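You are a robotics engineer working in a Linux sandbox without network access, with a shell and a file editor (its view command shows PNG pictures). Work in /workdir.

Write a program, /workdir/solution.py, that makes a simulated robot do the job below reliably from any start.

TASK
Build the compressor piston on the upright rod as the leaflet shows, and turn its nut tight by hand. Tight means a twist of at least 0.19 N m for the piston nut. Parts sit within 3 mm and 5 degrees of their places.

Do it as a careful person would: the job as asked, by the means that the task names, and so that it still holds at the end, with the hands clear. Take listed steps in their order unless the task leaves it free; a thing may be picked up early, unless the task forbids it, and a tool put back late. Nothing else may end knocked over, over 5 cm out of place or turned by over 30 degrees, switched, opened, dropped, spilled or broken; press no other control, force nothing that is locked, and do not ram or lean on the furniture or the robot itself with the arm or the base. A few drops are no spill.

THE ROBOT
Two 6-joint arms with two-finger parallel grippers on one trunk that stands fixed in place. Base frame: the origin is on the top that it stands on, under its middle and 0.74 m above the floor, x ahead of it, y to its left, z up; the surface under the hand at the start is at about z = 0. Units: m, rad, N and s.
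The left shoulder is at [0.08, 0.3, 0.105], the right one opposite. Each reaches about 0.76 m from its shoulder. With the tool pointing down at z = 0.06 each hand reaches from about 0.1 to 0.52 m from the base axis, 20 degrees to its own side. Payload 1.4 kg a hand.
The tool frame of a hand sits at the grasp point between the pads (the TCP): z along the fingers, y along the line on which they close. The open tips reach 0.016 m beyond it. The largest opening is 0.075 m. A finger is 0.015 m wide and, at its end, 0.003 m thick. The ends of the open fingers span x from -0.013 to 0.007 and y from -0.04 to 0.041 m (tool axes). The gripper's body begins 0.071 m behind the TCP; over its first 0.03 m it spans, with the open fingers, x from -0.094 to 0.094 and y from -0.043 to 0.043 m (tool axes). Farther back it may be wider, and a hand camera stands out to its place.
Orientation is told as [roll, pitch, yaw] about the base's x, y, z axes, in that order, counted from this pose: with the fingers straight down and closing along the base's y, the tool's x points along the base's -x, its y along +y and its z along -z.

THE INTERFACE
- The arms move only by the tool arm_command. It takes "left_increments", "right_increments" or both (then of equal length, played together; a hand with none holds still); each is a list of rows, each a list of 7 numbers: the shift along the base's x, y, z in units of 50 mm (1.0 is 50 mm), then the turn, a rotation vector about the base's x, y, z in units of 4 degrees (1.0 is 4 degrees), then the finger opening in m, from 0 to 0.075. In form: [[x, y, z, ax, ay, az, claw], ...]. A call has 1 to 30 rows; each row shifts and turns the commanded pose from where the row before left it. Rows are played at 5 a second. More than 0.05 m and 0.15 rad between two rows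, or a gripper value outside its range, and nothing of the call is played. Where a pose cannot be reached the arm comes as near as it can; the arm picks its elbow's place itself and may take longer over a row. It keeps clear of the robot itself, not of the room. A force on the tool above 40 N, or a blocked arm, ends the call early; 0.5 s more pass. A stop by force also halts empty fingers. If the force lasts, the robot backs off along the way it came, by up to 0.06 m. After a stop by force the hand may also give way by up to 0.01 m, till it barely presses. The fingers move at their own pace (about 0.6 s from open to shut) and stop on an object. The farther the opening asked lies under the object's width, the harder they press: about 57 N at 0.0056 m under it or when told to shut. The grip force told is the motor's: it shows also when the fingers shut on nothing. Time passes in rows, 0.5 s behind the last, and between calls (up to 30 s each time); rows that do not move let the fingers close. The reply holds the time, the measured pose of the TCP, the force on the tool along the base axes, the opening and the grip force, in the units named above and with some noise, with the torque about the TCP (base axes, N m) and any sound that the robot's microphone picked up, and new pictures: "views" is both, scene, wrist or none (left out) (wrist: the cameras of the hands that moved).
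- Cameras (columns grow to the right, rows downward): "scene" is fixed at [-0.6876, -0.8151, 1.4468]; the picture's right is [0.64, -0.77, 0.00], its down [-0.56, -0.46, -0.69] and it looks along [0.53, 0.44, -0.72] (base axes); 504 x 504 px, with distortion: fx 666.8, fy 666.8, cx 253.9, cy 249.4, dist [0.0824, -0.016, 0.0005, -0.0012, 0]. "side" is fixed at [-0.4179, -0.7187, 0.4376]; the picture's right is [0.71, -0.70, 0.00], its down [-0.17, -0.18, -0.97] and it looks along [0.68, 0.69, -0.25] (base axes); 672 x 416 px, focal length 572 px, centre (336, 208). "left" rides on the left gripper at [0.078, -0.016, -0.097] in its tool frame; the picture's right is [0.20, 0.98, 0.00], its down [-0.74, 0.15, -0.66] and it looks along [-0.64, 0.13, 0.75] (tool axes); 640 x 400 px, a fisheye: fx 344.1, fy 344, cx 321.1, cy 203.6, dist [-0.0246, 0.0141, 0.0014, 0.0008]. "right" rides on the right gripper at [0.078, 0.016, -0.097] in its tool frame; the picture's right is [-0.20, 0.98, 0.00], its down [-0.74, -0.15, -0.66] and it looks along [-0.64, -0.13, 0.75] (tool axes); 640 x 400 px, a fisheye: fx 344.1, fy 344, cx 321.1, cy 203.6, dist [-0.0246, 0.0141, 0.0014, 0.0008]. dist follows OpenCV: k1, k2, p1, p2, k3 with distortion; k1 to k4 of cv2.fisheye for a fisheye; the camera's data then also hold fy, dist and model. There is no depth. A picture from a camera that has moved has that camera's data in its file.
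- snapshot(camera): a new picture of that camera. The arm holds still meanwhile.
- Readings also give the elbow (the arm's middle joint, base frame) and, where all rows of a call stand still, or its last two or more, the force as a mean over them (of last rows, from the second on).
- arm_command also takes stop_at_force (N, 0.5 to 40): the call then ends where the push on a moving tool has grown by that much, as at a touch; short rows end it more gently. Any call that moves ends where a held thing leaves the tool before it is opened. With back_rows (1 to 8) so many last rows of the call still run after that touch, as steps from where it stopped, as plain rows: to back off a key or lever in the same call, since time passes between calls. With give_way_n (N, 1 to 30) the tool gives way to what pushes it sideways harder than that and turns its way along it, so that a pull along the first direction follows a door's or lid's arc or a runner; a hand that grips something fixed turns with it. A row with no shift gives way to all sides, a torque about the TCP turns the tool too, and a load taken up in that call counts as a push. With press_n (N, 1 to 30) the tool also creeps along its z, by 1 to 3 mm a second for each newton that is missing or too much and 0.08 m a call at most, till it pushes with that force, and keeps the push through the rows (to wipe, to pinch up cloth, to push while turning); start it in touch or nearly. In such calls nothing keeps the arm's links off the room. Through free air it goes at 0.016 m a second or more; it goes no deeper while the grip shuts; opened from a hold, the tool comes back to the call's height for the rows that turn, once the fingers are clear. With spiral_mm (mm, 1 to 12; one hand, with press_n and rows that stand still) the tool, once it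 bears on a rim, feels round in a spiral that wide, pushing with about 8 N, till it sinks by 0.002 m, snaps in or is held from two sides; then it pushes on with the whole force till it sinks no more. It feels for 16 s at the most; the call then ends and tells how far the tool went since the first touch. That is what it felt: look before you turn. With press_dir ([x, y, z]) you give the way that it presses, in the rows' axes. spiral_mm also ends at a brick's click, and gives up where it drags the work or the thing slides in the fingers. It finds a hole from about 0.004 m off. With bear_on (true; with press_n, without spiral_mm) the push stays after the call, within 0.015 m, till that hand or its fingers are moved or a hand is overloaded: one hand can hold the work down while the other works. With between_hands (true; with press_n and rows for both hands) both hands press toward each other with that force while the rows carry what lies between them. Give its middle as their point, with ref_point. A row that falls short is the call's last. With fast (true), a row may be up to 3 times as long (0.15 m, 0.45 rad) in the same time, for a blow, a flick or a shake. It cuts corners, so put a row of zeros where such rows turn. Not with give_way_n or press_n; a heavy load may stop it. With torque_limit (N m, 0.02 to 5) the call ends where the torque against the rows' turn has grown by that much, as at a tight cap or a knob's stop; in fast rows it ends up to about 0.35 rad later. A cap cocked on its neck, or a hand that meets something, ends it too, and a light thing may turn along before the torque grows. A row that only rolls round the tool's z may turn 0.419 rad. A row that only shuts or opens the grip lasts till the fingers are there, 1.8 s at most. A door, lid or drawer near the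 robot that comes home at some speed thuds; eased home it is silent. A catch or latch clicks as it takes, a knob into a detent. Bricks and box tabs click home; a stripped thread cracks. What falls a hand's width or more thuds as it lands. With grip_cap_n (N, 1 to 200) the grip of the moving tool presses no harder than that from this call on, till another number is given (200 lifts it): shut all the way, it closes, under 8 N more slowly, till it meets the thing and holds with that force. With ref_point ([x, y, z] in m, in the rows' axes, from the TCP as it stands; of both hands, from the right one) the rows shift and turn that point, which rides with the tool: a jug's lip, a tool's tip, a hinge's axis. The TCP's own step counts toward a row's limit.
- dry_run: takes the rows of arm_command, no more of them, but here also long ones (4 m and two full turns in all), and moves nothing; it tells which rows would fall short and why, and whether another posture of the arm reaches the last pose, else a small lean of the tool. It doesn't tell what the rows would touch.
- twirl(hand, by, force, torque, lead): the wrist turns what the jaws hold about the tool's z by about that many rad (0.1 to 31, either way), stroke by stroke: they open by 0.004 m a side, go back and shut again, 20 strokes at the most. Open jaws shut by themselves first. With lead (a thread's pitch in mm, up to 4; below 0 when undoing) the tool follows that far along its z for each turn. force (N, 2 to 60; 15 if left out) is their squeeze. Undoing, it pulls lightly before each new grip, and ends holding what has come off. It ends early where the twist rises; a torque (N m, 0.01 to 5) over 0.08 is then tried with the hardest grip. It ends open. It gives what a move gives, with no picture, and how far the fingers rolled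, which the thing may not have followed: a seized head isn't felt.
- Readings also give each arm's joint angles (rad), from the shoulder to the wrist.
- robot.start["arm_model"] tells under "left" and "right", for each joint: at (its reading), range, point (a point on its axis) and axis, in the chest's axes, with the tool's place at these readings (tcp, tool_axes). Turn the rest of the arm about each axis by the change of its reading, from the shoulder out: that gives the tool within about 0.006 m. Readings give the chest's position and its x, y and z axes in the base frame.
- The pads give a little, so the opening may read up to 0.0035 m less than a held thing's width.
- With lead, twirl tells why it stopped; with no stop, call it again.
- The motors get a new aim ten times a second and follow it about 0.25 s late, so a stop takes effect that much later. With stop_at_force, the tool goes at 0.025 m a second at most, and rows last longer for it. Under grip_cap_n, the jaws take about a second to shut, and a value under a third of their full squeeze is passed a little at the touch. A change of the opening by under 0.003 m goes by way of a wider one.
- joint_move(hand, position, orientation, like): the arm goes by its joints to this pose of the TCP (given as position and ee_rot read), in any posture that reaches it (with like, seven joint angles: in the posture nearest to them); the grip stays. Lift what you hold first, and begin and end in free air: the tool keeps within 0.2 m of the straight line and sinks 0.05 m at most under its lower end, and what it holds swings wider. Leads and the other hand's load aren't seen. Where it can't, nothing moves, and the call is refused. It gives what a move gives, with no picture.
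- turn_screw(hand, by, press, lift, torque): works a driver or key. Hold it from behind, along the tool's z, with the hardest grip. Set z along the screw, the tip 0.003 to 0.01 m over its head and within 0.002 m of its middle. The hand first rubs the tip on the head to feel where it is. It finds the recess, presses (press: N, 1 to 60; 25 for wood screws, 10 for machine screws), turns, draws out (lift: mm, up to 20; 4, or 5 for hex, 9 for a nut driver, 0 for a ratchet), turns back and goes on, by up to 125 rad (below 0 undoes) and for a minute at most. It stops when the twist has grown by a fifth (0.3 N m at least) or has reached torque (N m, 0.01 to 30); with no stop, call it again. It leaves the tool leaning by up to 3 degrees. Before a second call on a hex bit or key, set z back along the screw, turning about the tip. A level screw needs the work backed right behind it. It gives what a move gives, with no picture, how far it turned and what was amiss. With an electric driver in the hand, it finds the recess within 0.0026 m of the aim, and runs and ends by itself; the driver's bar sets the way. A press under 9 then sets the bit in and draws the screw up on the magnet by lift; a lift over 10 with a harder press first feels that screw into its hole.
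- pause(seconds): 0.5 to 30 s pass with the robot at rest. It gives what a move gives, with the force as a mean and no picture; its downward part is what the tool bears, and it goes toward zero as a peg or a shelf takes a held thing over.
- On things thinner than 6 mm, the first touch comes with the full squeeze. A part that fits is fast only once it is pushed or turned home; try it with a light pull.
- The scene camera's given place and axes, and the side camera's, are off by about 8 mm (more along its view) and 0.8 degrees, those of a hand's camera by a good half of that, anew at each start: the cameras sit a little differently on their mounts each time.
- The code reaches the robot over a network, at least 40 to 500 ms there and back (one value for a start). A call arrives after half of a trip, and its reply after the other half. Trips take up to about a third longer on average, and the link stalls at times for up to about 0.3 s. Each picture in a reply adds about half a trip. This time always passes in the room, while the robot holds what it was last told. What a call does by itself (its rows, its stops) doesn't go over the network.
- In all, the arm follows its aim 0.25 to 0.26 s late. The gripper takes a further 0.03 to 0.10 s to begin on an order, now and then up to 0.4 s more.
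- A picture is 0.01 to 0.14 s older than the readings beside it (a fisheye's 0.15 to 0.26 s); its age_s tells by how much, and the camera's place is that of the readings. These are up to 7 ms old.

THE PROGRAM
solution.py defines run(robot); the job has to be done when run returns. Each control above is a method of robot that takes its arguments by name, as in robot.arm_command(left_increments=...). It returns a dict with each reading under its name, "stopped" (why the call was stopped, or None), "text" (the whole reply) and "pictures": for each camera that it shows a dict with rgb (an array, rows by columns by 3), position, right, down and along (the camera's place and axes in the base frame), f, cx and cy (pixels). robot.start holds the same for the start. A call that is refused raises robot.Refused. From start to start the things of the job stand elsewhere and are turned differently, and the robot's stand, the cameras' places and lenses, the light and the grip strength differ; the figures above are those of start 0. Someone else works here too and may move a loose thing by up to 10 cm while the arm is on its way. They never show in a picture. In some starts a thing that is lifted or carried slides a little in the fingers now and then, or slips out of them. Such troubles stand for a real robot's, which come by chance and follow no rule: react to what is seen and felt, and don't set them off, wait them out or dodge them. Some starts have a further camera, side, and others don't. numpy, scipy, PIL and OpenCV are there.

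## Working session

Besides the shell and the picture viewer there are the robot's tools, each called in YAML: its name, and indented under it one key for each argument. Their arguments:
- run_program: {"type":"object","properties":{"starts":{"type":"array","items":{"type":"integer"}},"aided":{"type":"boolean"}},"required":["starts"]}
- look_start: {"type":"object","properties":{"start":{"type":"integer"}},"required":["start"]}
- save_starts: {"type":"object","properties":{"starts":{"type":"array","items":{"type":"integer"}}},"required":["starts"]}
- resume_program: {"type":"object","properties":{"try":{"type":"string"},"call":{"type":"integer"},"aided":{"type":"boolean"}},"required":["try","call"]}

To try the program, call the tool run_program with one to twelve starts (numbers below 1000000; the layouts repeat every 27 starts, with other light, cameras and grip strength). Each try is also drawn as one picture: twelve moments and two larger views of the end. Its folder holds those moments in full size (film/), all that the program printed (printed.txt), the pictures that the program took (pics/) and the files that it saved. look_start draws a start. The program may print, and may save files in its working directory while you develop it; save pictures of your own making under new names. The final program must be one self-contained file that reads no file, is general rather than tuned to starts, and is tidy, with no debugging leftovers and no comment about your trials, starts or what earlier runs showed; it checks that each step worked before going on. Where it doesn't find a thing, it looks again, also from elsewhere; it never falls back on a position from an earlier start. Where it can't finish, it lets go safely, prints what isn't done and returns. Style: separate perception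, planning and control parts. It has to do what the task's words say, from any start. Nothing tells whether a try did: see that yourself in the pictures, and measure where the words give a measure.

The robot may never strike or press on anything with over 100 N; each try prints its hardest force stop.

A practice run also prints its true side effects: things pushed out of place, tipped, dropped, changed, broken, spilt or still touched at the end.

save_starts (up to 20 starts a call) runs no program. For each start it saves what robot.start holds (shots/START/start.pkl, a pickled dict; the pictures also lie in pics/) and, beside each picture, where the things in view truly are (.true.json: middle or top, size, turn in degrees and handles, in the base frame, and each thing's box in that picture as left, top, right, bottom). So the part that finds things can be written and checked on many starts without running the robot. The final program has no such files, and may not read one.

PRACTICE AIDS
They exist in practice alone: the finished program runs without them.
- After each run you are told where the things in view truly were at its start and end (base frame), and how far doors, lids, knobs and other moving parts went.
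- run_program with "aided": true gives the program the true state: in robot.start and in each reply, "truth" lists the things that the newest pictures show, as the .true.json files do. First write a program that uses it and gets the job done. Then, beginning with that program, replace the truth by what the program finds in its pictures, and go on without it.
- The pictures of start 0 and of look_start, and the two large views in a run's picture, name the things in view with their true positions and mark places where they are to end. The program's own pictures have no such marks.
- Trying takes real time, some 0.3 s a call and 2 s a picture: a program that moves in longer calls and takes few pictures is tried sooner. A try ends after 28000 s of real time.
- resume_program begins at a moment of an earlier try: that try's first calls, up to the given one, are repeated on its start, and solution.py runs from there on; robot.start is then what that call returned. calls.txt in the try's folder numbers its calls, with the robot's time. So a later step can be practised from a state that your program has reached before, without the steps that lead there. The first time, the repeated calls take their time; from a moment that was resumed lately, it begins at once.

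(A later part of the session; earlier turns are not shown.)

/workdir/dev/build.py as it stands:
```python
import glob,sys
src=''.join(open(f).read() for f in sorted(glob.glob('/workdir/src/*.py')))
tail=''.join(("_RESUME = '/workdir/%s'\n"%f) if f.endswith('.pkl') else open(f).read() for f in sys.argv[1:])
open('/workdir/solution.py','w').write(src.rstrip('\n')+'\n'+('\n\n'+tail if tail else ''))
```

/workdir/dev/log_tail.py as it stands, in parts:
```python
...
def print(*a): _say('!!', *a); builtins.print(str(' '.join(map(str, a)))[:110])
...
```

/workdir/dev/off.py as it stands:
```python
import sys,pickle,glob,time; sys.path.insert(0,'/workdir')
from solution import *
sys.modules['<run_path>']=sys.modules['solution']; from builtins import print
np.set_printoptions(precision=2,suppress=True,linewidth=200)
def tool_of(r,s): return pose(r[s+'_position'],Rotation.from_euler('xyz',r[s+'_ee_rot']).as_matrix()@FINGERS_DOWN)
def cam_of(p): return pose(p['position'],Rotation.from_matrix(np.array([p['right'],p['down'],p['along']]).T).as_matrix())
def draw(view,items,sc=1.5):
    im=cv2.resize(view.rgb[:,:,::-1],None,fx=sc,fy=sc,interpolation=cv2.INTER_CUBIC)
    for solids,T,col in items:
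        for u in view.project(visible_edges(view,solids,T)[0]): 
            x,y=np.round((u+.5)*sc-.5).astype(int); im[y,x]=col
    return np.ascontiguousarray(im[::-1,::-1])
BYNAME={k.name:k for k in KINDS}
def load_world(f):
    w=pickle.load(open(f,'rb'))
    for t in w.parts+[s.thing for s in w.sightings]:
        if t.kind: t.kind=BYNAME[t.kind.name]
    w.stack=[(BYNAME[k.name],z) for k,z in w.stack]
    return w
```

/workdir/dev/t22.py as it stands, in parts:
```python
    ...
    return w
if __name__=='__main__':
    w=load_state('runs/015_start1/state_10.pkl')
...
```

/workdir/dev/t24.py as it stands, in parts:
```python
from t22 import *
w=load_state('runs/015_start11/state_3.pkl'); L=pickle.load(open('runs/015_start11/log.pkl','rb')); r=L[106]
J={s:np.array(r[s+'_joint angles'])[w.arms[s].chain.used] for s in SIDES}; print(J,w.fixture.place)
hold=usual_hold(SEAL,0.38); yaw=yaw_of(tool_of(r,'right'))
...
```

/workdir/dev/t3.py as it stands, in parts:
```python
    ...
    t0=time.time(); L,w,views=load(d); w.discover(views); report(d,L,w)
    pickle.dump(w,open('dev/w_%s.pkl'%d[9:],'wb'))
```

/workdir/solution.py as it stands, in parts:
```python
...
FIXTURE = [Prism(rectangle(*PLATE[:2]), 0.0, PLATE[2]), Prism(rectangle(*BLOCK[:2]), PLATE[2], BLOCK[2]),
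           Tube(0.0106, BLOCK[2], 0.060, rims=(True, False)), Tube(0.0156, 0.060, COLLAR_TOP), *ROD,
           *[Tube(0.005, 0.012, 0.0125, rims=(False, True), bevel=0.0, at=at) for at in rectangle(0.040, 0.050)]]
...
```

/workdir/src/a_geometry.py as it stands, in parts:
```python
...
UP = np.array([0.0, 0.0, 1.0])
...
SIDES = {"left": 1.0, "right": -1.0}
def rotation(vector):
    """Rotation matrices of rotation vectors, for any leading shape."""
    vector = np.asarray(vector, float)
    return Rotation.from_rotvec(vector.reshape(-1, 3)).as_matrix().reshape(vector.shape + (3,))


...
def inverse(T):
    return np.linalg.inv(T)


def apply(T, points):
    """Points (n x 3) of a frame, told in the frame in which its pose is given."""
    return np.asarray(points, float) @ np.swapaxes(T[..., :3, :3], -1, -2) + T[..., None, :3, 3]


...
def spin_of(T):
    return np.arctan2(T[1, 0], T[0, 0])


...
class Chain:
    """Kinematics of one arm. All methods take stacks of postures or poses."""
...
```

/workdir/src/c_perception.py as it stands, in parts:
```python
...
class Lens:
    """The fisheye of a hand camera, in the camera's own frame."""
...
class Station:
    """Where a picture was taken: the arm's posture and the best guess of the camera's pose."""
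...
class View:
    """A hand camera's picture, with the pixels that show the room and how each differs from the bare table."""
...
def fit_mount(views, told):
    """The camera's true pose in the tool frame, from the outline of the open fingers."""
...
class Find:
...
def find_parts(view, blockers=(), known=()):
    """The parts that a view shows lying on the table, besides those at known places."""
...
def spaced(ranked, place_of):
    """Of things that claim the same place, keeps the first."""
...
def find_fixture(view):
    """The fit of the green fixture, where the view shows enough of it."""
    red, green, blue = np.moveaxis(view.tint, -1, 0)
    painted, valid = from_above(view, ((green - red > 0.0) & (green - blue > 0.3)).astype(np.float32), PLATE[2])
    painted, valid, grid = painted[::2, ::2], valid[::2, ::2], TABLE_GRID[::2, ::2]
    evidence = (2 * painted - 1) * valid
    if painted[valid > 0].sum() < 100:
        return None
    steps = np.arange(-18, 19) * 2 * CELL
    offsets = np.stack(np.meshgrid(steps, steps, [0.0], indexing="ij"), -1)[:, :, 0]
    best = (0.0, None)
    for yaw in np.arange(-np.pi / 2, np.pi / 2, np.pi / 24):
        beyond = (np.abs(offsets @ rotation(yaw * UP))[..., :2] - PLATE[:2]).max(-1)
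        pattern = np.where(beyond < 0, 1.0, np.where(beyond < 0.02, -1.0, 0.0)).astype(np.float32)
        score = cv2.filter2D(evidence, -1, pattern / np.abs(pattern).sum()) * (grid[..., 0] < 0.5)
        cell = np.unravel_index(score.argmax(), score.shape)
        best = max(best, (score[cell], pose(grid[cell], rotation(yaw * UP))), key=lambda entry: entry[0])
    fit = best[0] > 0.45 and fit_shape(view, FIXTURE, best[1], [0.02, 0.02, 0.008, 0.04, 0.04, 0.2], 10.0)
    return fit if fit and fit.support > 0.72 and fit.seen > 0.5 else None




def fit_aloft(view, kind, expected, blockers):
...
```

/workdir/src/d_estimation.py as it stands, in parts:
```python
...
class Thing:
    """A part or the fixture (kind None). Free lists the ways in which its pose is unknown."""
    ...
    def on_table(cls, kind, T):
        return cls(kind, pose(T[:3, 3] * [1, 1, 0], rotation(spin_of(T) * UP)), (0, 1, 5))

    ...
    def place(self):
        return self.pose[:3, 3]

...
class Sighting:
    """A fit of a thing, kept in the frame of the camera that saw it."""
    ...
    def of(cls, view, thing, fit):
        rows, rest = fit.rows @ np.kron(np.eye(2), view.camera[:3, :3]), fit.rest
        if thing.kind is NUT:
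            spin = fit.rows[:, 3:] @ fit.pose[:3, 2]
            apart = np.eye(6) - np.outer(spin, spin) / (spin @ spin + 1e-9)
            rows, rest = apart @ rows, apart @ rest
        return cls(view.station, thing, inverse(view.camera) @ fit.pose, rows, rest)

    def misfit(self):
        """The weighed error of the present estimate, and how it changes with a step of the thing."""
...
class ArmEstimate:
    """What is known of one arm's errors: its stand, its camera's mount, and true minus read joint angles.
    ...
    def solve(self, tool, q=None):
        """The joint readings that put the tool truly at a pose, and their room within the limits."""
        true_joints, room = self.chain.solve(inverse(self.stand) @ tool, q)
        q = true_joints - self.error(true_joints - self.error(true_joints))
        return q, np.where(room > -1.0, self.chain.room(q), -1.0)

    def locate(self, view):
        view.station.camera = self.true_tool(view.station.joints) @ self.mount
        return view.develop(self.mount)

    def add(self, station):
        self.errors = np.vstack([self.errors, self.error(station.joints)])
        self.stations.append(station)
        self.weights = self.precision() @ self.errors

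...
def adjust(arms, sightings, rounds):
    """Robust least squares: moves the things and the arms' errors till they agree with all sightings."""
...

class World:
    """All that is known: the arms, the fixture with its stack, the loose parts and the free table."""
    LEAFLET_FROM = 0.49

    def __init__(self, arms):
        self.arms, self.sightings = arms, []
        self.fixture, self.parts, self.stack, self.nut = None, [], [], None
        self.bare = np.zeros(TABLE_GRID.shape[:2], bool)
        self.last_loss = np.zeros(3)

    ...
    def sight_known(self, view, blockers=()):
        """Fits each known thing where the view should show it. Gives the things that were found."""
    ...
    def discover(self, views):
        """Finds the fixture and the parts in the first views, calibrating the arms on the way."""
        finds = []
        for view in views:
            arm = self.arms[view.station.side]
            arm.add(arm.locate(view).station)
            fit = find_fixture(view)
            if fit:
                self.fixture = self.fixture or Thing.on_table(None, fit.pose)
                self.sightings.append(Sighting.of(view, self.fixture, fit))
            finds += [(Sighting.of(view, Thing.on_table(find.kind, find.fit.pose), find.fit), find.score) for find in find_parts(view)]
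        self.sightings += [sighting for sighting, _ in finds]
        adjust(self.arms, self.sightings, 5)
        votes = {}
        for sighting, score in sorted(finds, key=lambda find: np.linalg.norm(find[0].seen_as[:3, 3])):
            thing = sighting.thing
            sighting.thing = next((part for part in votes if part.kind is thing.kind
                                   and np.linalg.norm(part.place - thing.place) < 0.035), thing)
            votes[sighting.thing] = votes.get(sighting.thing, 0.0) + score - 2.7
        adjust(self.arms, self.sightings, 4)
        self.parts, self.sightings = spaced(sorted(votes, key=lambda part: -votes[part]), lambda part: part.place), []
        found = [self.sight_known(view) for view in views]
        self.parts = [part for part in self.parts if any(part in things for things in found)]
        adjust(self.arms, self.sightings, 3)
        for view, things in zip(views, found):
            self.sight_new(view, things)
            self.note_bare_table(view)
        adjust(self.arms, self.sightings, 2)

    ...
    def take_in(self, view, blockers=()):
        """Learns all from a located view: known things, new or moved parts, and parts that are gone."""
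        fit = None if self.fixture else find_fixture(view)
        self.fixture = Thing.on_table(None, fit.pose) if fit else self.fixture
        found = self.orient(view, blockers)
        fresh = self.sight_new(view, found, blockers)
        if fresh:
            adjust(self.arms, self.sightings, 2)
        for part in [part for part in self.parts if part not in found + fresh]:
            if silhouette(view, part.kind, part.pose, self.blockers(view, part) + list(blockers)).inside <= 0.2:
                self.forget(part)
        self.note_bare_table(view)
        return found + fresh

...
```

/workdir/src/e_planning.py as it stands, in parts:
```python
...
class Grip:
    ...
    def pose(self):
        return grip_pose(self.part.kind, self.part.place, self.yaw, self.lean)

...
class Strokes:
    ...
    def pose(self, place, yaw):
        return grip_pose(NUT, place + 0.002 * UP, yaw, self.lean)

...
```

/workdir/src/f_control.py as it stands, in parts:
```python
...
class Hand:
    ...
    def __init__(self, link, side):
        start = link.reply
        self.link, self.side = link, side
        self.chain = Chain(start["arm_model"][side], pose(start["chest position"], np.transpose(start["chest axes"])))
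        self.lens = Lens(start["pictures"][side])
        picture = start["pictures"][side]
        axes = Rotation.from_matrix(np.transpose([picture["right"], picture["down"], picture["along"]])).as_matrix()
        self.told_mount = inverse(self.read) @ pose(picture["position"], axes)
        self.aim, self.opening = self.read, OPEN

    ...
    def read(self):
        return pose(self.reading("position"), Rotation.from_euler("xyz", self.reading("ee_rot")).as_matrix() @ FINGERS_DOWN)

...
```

```bash
cd /workdir && grep -n "TROUBLE the left" -B8 runs/016_start0/dev.txt | cut -c1-330; sed -n 1,26p runs/016_start1/dev.txt | cut -c1-130; grep -n "TROUBLE it is no" -B5 runs/016_start7/dev.txt | head -30 | cut -c1-150
```

```text
14-  #16 t59 r F[0 0 0] Tz0.00 w38.7 lag[ 1 -2  1 -8 -2 -2]  
15-  #17 t60 r F[ 0  1 -2] Tz0.01 w38.7 lag[-4 -1 -6 -3 26 -1]  
16-  #18 t61 r F[ 1  0 -1] Tz-0.06 w38.7 lag[-4  0 -6 -3 26  1] pic 
17-   aloft r sup 0.90 seen 0.86 moved [-1.  -0.6  0. ] [ 1.9 -0.7]
18-   view found 0  shift [ 0.2 -0.   0.2]
19-CARRY_OVER 
20-  #19 t65 r F[ 1  0 -1] Tz0.02 w38.7 lag[ -1  -2  -5 -18  13   0] part[ -1.3  -2.7 188.8] tilt[0.7 1. ]  
21-  #20 t68 l F[0 0 0] Tz-0.01 w75.0 lag[0 0 0 0 0 0]  left hand out of reach, approached as far as the arm can: row 9 (row 9: joint 4 at its end (1 is at the shoulder); short by 0.021 m and 0.122 rad)
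22:TROUBLE the left arm's move ended early: left hand out of reach, approached as far as the arm can: row 9 (row 9: joint 4 at its end (1 is at the shoulder); short by 0.021 m and 0.122 rad)
SURVEY 
SEARCH 
  #9 t49 r F[0 1 0] Tz-0.02 w74.9 lag[ 2  0 -3  6  1  5]  
  #10 t53 l F[-1  2  0] Tz-0.01 w74.9 lag[-1  2  1 -3 -2 -1]  
  #11 t54 l F[0 0 0] Tz0.02 w74.9 lag[-1  2  2 -3 -2 -3] pic 
   view found 7 fix shift [-0.5  0.  -0.4]
  #12 t60 l F[0 1 0] Tz0.02 w74.9 lag[  2   2   1   4   1 -15]  
  #13 t61 l F[0 1 0] Tz0.04 w74.9 lag[  2   2   1   4   1 -15] pic 
   view found 0  shift [-0.  0.  0.]
  #14 t64 l F[ 0 -1 -1] Tz-0.02 w74.9 lag[ 0  1 -2 -1  6 -3]  
  #15 t70 r F[0 1 0] Tz0.03 w74.9 lag[ 1  1  1  1 -4  2]  
  #16 t71 r F[1 0 0] Tz-0.01 w74.9 lag[ 1  0  1  3 -4  2] pic 
   view found 1 fix shift [0.3 0.5 0.7]
  #17 t78 r F[ 0  0 -1] Tz-0.01 w74.9 lag[1 1 0 1 4 2]  
  #18 t84 l F[1 0 2] Tz0.00 w74.9 lag[ 1 -1  0 -3 -1 -4]  
  #19 t84 l F[ 0 -1  1] Tz0.02 w74.9 lag[ 1 -1  0 -3 -1 -5] pic 
   view found 2 fix shift [-0.8 -1.5  0.7]
!! there is no clear way for the left arm
  #20 t92 l F[-1  2  0] Tz-0.03 w74.9 lag[ 1  1 -1  5  4 -7]  
  #21 t98 r F[1 2 0] Tz-0.02 w74.9 lag[ 1  0  2 -6 -4 -4]  
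  #22 t98 r F[0 1 0] Tz-0.01 w74.9 lag[ 1  0  2 -6 -4 -4] pic 
   view found 4 fix shift [ 2.1 -0.1 -0.5] NEW end plate [140.3 274.6]
SEARCH 
PICK short carrier right at [170.7  15.6] lean 0.84 yaw 1.23 score -1.4
  #23 t106 r F[0 1 0] Tz0.01 w59.1 lag[-2  0  3  3 -2  7]  
  #24 t106 r F[-1  0  0] Tz0.00 w59.1 lag[-2  0  3  2 -2  7] pic 
4-PICK short carrier right at [ 287.5 -159.5] lean 0.84 yaw 0.35 score -1.4
5-  #9 t49 l F[ 0 -1  0] Tz0.05 w75.2 lag[ 0  0 -2  1  9  3]  
6-  #10 t52 r F[0 0 0] Tz-0.03 w59.0 lag[ 0 -2  0 -3  0 -5]  
7-  #11 t53 r F[1 0 1] Tz-0.05 w59.0 lag[ 0 -2  0 -2  3 -4] pic 
8-   view found 3  shift [-0.8 -1.4 -0.6] GONE end plate [225.7 -31.3] GONE short carrier [ 287.7 -159.4]
9:TROUBLE it is no longer where it was
--
129-PICK end plate left at [183.3 -39.6] lean 0.78 yaw -1.22 score -0.7
130-  #90 t241 r F[ 0 -1  1] Tz-0.01 w74.7 lag[ 2  0  0 -2  1 12]  
131-  #91 t243 l F[-1  0  1] Tz0.00 w69.0 lag[ 1  0  2 -2 -3  5]  
132-  #92 t244 l F[ 0 -1  1] Tz0.02 w69.0 lag[ 1  0  2 -2 -4  4] pic 
133-   view found 2 fix shift [-0.3 -0.2  0.4] NEW end plate [224.3 -31.8] GONE end plate [183.4 -39.6] GONE short carrier [ 243.9 -168.9] GONE piston
134:TROUBLE it is no longer where it was
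--
136-SEARCH 
137-PICK rider band left at [446.7  96.5] lean 0.78 yaw -0.88 score -1.5
138-  #93 t251 l F[1 0 1] Tz-0.02 w70.7 lag[ 1  1  1  2 -4 -3]  
139-  #94 t252 l F[-1  1  0] Tz-0.02 w70.7 lag[ 1  1  1  3 -5 -1] pic 
140-   view found 1 fix shift [0.7 0.9 0.5] GONE rider band [446.5  96.5] GONE short carrier [476.1 186.3] GONE short carrier [447.7 -25.5]
141:TROUBLE it is no longer where it was
--
144-PICK sealing ring right at [203.  187.8] lean 0.78 yaw 1.29 score -0.7
145-  #95 t259 l F[ 0  0 -1] Tz0.00 w75.0 lag[ 1  0 -2 -4  3 -6]  
146-  #97 t268 r F[  8 -28  20] Tz-0.02 w73.5 lag[ 112  -74   63  -97 -310 -417]  
147-  #98 t268 r F[  9 -26  18] Tz0.22 w73.5 lag[ 115  -70   63  -85 -311 -406] pic 
148-   view found 0  shift [-0. -0. -0.] GONE sealing ring [203.  187.8]
149:TROUBLE it is no longer where it was
--
208-PICK end plate left at [184.  -39.2] lean 0.78 yaw -1.22 score -0.7
209-  #142 t371 r F[0 0 0] Tz-0.01 w74.7 lag[ 2  0 -1  5  2 15]  
```

```bash
cd /workdir && export OMP_NUM_THREADS=1 && python dev/build.py && cat > dev/sv.py <<'E'
# offline survey on logged runs
from off import *
def load(d,n=9):
    L=pickle.load(open(d+'/log.pkl','rb'))[:n]; arms={}; views=[]
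    for r in L:
        for p in r['pictures'].values():
            if p['rgb'].ndim<3: p['rgb']=cv2.imdecode(p['rgb'],1)
    for s in SIDES:
        lens=Lens(L[0]['pictures'][s]); told=inverse(tool_of(L[0],s))@cam_of(L[0]['pictures'][s]); ch=Chain(L[0]['arm_model'][s],pose(L[0]['chest position']))
        V=[View(Station(s,ch.solve(tool_of(r,s),np.array(r[s+'_joint angles'])[ch.used])[0]),lens,r['pictures'][s]['rgb'],r[s+'_width']) for r in L]
        arms[s]=ArmEstimate(ch,fit_mount(V,told)); views+=V
    return L,World(arms),views
def truth_of(L): return {tuple(t['centre']):t for r in L for t in r['truth'] if t['name']!='leaflet'}
def report(d,L,w):
    truth=truth_of(L); TP=np.array([k[:2] for k in truth]); TN=[t['name'] for t in truth.values()]; E=[];bad=[];cnt=np.zeros(len(TP),int)
    for p in w.parts:
        e=np.linalg.norm(TP-p.place[:2],axis=1); j=e.argmin(); n=sum(s.thing is p for s in w.sightings)
        if e[j]<0.035 and TN[j]==p.kind.name: E.append(p.place[:2]-TP[j]); cnt[j]+=n
        else: bad.append((p.kind.name,p.place[:2],n))
    E=np.array(E)*1000; chi=np.array([(s.misfit()[0]**2).sum() for s in w.sightings])
    both=sum(len({s.station.side for s in w.sightings if s.thing is p})==2 for p in w.parts+[w.fixture])
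    print(d[5:],len(w.parts),'both',both,'mean',E.mean(0),'sd',E.std(0),'fix',[sum(s.thing is w.fixture and s.station.side==x for s in w.sightings) for x in SIDES],'chi',np.percentile(chi,[50,90]),bad,[(TN[j],TP[j]) for j in np.where(cnt==0)[0]],flush=True)
if __name__=='__main__':
  for d in sys.argv[1:]:
    L,w,views=load(d); w.discover(views); report(d,L,w)
    pickle.dump(w,open('dev/w_%s.pkl'%d[5:],'wb'))
E
cat > dev/t26.py <<'E'
from sv import *
L,w,views=load('runs/016_start7'); truth=truth_of(L)
for i,v in enumerate(views):
    w.arms[v.station.side].locate(v); f=find_fixture(v); out=[]
    for x in find_parts(v):
        c=min((k for k in truth if truth[k]['name']==x.kind.name),key=lambda k:np.linalg.norm(np.array(k)[:2]-x.fit.pose[:2,3]))
        out.append('%s%s'%(x.kind.name[:2],np.round((x.fit.pose[:3,3]-[c[0],c[1],0])*1000).astype(int)))
    print(v.station.side[0],i%9,f and (np.round(f.pose[:3,3]*1000),round(np.degrees(spin_of(f.pose))),round(f.support,2)),*out)
E
python dev/sv.py runs/016_start7 & python dev/t26.py; wait
```

```text
l 0 None ri[ 0 -4  9] br[-9 -6 -7] ta[-4 -7  5]
l 1 None br[ -2 -19  -4] sh[ -1 -17   7]
l 2 None se[  2 -21  -3] ta[  8 -17   6] ri[  7 -20  13] sh[  7 -13   5]
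l 3 None sh[-7  3 -2] ta[ -9  -4 -15] sh[-16   0 -17]
l 4 (array([321.,  62., -18.]), 2, 0.84) se[-21  10   4] en[-12   9  -2] sh[-11  16  -4] ta[-13  14 -21]
l 5 (array([324.,  82., -23.]), 3, 0.72) ri[-15  31 -17]
l 6 (array([310.,  62., -21.]), 1, 0.85) sh[-25  15  -9] ri[-35  16 -26]
l 7 None sh[-17  -8   0] sh[-23  -9 -12] ri[-18  -9  -7] pi[-14  -9   1]
l 8 None
r 0 None sh[ 8  2 14] ta[9 3 5] pi[11  5 11]
r 1 None pi[23  1  9]
r 2 None
r 3 None en[ 6  7 10] sh[ 6  8 10]
r 4 None ta[ 2 33 21] en[-2 25 18] sh[ 0 27 11]
r 5 None en[-14  33  15] ta[-12  38  11] sh[-15  34   5] pi[ 3 43  0]
r 6 None en[ 6 30 23] ta[10 38 23]
r 7 None ta[18 13 17] pi[29 20 15]
r 8 None
016_start7 18 both 1 mean [4.72 5.67] sd [19.39  5.32] fix [6, 1] chi [2.79 6.87] [] []
```

```bash
cd /workdir && export OMP_NUM_THREADS=1 && cat > dev/t27.py <<'E'
from sv import *
import solution
L,w,views=load('runs/016_start7'); ims=[]
fs=solution.fit_shape; last=[None]
def spy(*a,**k):
    f=fs(*a,**k); last[0]=(a[2],f); return f
solution.fit_shape=spy
for i in (13,14,15,16):
    v=views[i]; w.arms[v.station.side].locate(v); last[0]=None; find_fixture(v)
    s=last[0]; print(i,s and s[1] and (s[0][:3,3],s[1].pose[:3,3],s[1].support,s[1].seen))
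    ims.append(draw(v,[(FIXTURE,s[1].pose,(0,255,255))] if s and s[1] else [],1.0))
cv2.imwrite('dev/t.png',np.vstack([np.hstack(ims[:2]),np.hstack(ims[2:])]))
E
python dev/t27.py
```

```text
13 None
14 None
15 (array([0.36, 0.09, 0.  ]), array([ 0.38,  0.11, -0.01]), 0.6112956810631229, np.float64(0.7698209718670077))
16 (array([0.37, 0.08, 0.  ]), array([0.36, 0.08, 0.  ]), 0.48, np.float64(0.6396588486140725))
```

View /workdir/dev/t.png

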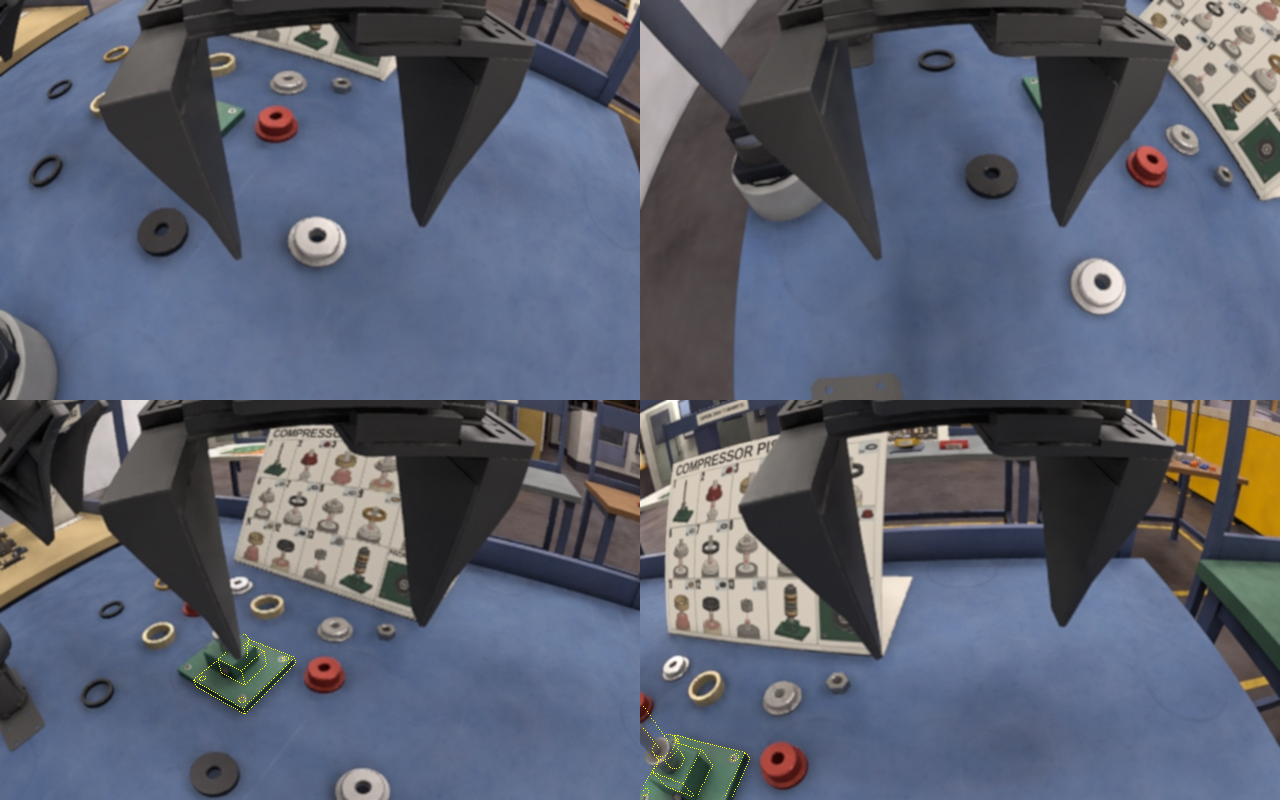

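```bash
cd /workdir && export OMP_NUM_THREADS=1 && cat > dev/ed.py <<'E'
def sub(f,a,b):
    f='/workdir/src/'+{'a':'a_geometry','b':'b_shapes','c':'c_perception','d':'d_estimation','e':'e_planning','f':'f_control'}.get(f,f)+'.py'
    s=open(f).read(); assert s.count(a)==1,(f,a,s.count(a)); open(f,'w').write(s.replace(a,b))
def between(f,a,z,b):
    """replace from the start of a up to (not including) z"""
    f='/workdir/src/'+{'a':'a_geometry','b':'b_shapes','c':'c_perception','d':'d_estimation','e':'e_planning','f':'f_control'}.get(f,f)+'.py'
    s=open(f).read(); assert s.count(a)==1,(f,a,s.count(a)); i=s.index(a); j=s.index(z,i) if z else len(s); open(f,'w').write(s[:i]+b+s[j:])
E
PYTHONPATH=dev python - <<'E'
from ed import *
sub('d','''class World:
''','''def bring_together(arms, sightings):
    """An arm can't tell by itself how far it is turned on its base: turns each arm's finds till the two sets agree."""
    sets = [[sighting.thing for sighting in sightings if sighting.station.side == side] for side in arms]
    if not all(sets):
        return
    turns = np.linspace(-0.12, 0.12, 49)
    moves = [pose(arm.chain.base, rotation(np.outer(turns, UP))) @ pose(-arm.chain.base) for arm in arms.values()]
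    first, second = (apply(move, [thing.place for thing in things]) for move, things in zip(moves, sets))
    unlike = np.array([[a.kind is not b.kind for b in sets[1]] for a in sets[0]])
    apart = (np.linalg.norm(first[:, None, :, None] - second[:, None], axis=-1) + unlike).min(-1)
    misfit = (np.minimum(apart, 0.025) ** 2).sum(-1) / 0.008 ** 2 + np.add.outer(turns ** 2, turns ** 2) / 0.04 ** 2
    for move, things, best in zip(moves, sets, np.unravel_index(misfit.argmin(), misfit.shape)):
        for thing in things:
            thing.pose = move[best] @ thing.pose


class World:
''')
between('d','''        finds = []
        for view in views:
            arm = self.arms[view.station.side]''','''        found = [self.sight_known(view) for view in views]''','''        scores = {}
        for view in views:
            arm = self.arms[view.station.side]
            arm.add(arm.locate(view).station)
            for find in find_fixture(view) + find_parts(view):
                scores[Sighting.of(view, Thing.on_table(find.kind, find.fit.pose), find.fit)] = find.score
        sightings, votes = sorted(scores, key=lambda sighting: np.linalg.norm(sighting.seen_as[:3, 3])), {}
        adjust(self.arms, sightings, 5)
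        bring_together(self.arms, sightings)
        for sighting in sightings:
            thing = sighting.thing
            sighting.thing = next((other for other in votes if other.kind is thing.kind
                                   and np.linalg.norm(other.place - thing.place) < 0.035), thing)
            votes[sighting.thing] = votes.get(sighting.thing, 0.0) + scores[sighting] - 2.7
        adjust(self.arms, sightings, 5)
        things = spaced(sorted(votes, key=lambda thing: -votes[thing]), lambda thing: thing.place)
        self.parts = [thing for thing in things if thing.kind]
        self.fixture = next((thing for thing in things if not thing.kind), None)
''')
sub('d','''        fit = None if self.fixture else find_fixture(view)
        self.fixture = Thing.on_table(None, fit.pose) if fit else self.fixture
''','''        for find in [] if self.fixture else find_fixture(view):
            self.fixture = Thing.on_table(None, find.fit.pose)
''')
sub('c','''    """The fit of the green fixture, where the view shows enough of it."""''','''    """A list with the find of the green fixture, or an empty one unless the view shows enough of it."""''')
sub('c','''    if painted[valid > 0].sum() < 100:
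        return None''','''    if painted[valid > 0].sum() < 100:
        return []''')
sub('c','''    return fit if fit and fit.support > 0.72 and fit.seen > 0.5 else None



''','''    return [Find(None, fit, 1.0 + 3.0 * fit.support)] if fit and fit.support > 0.72 and fit.seen > 0.5 else []

''')
E
python dev/build.py; (python dev/sv.py runs/016_start{7,6,0,1} runs/015_start{8,11} runs/006_start{10,12} > /tmp/a.txt &  python dev/sv.py runs/016_start{2,3,4,5} runs/006_start{14,17,0,1} > /tmp/b.txt; wait); cat /tmp/a.txt /tmp/b.txt
```

```text
Still running in the background as job /tmp/bash_jobs.1000/7e5e6916e138 (pid 4717).
```

```bash
cat /tmp/bash_jobs.1000/7e5e6916e138/stdout /tmp/bash_jobs.1000/7e5e6916e138/stderr | cut -c1-220; cd /workdir; export OMP_NUM_THREADS=1; python dev/show.py runs/016_start3 301 303 433 435
```

```text
016_start7 12 both 7 mean [ 0.09 -9.99] sd [6.46 4.08] fix [6, 5] chi [3.45 6.99] [] []
016_start6 12 both 9 mean [-5.32 -6.07] sd [1.48 1.2 ] fix [6, 6] chi [2.65 5.63] [] []
016_start0 12 both 7 mean [2.35 1.26] sd [1.06 0.61] fix [5, 5] chi [3.74 9.18] [] []
016_start1 11 both 9 mean [-4.28  3.97] sd [0.37 0.39] fix [5, 5] chi [2.62 6.83] [] [('end plate', array([0.14, 0.27]))]
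015_start8 12 both 7 mean [-6.07 -4.56] sd [1.79 1.11] fix [5, 7] chi [2.88 6.07] [] []
015_start11 12 both 9 mean [ 3.24 -6.63] sd [2.8  1.97] fix [7, 2] chi [2.15 5.59] [] []
006_start10 12 both 9 mean [-3.31 -3.58] sd [1.4  0.83] fix [6, 6] chi [2.14 6.12] [] []
006_start12 12 both 6 mean [-7.4  -2.56] sd [1.25 1.08] fix [5, 5] chi [1.99 6.52] [] []
016_start2 12 both 7 mean [-4.04  6.12] sd [3.89 2.13] fix [7, 5] chi [2.6  6.69] [] []
016_start3 12 both 8 mean [1.93 5.07] sd [1.4  0.81] fix [6, 6] chi [2.79 6.28] [] []
016_start4 12 both 8 mean [-12.92   5.39] sd [3.24 1.74] fix [7, 5] chi [2.26 5.87] [] []
016_start5 12 both 9 mean [-6.71 -1.47] sd [0.39 0.37] fix [6, 6] chi [2.56 6.22] [] []
006_start14 12 both 7 mean [ 3.32 10.36] sd [6.21 3.23] fix [7, 5] chi [2.77 7.67] [] []
006_start17 12 both 8 mean [-7.44 -1.34] sd [1.72 0.9 ] fix [5, 7] chi [2.39 7.27] [] []
006_start0 12 both 7 mean [2.54 1.55] sd [1.07 0.55] fix [5, 5] chi [3.86 8.85] [] []
006_start1 11 both 9 mean [-4.1  3.1] sd [0.39 0.38] fix [5, 5] chi [2.37 7.06] [] [('end plate', array([0.14, 0.27]))]
```

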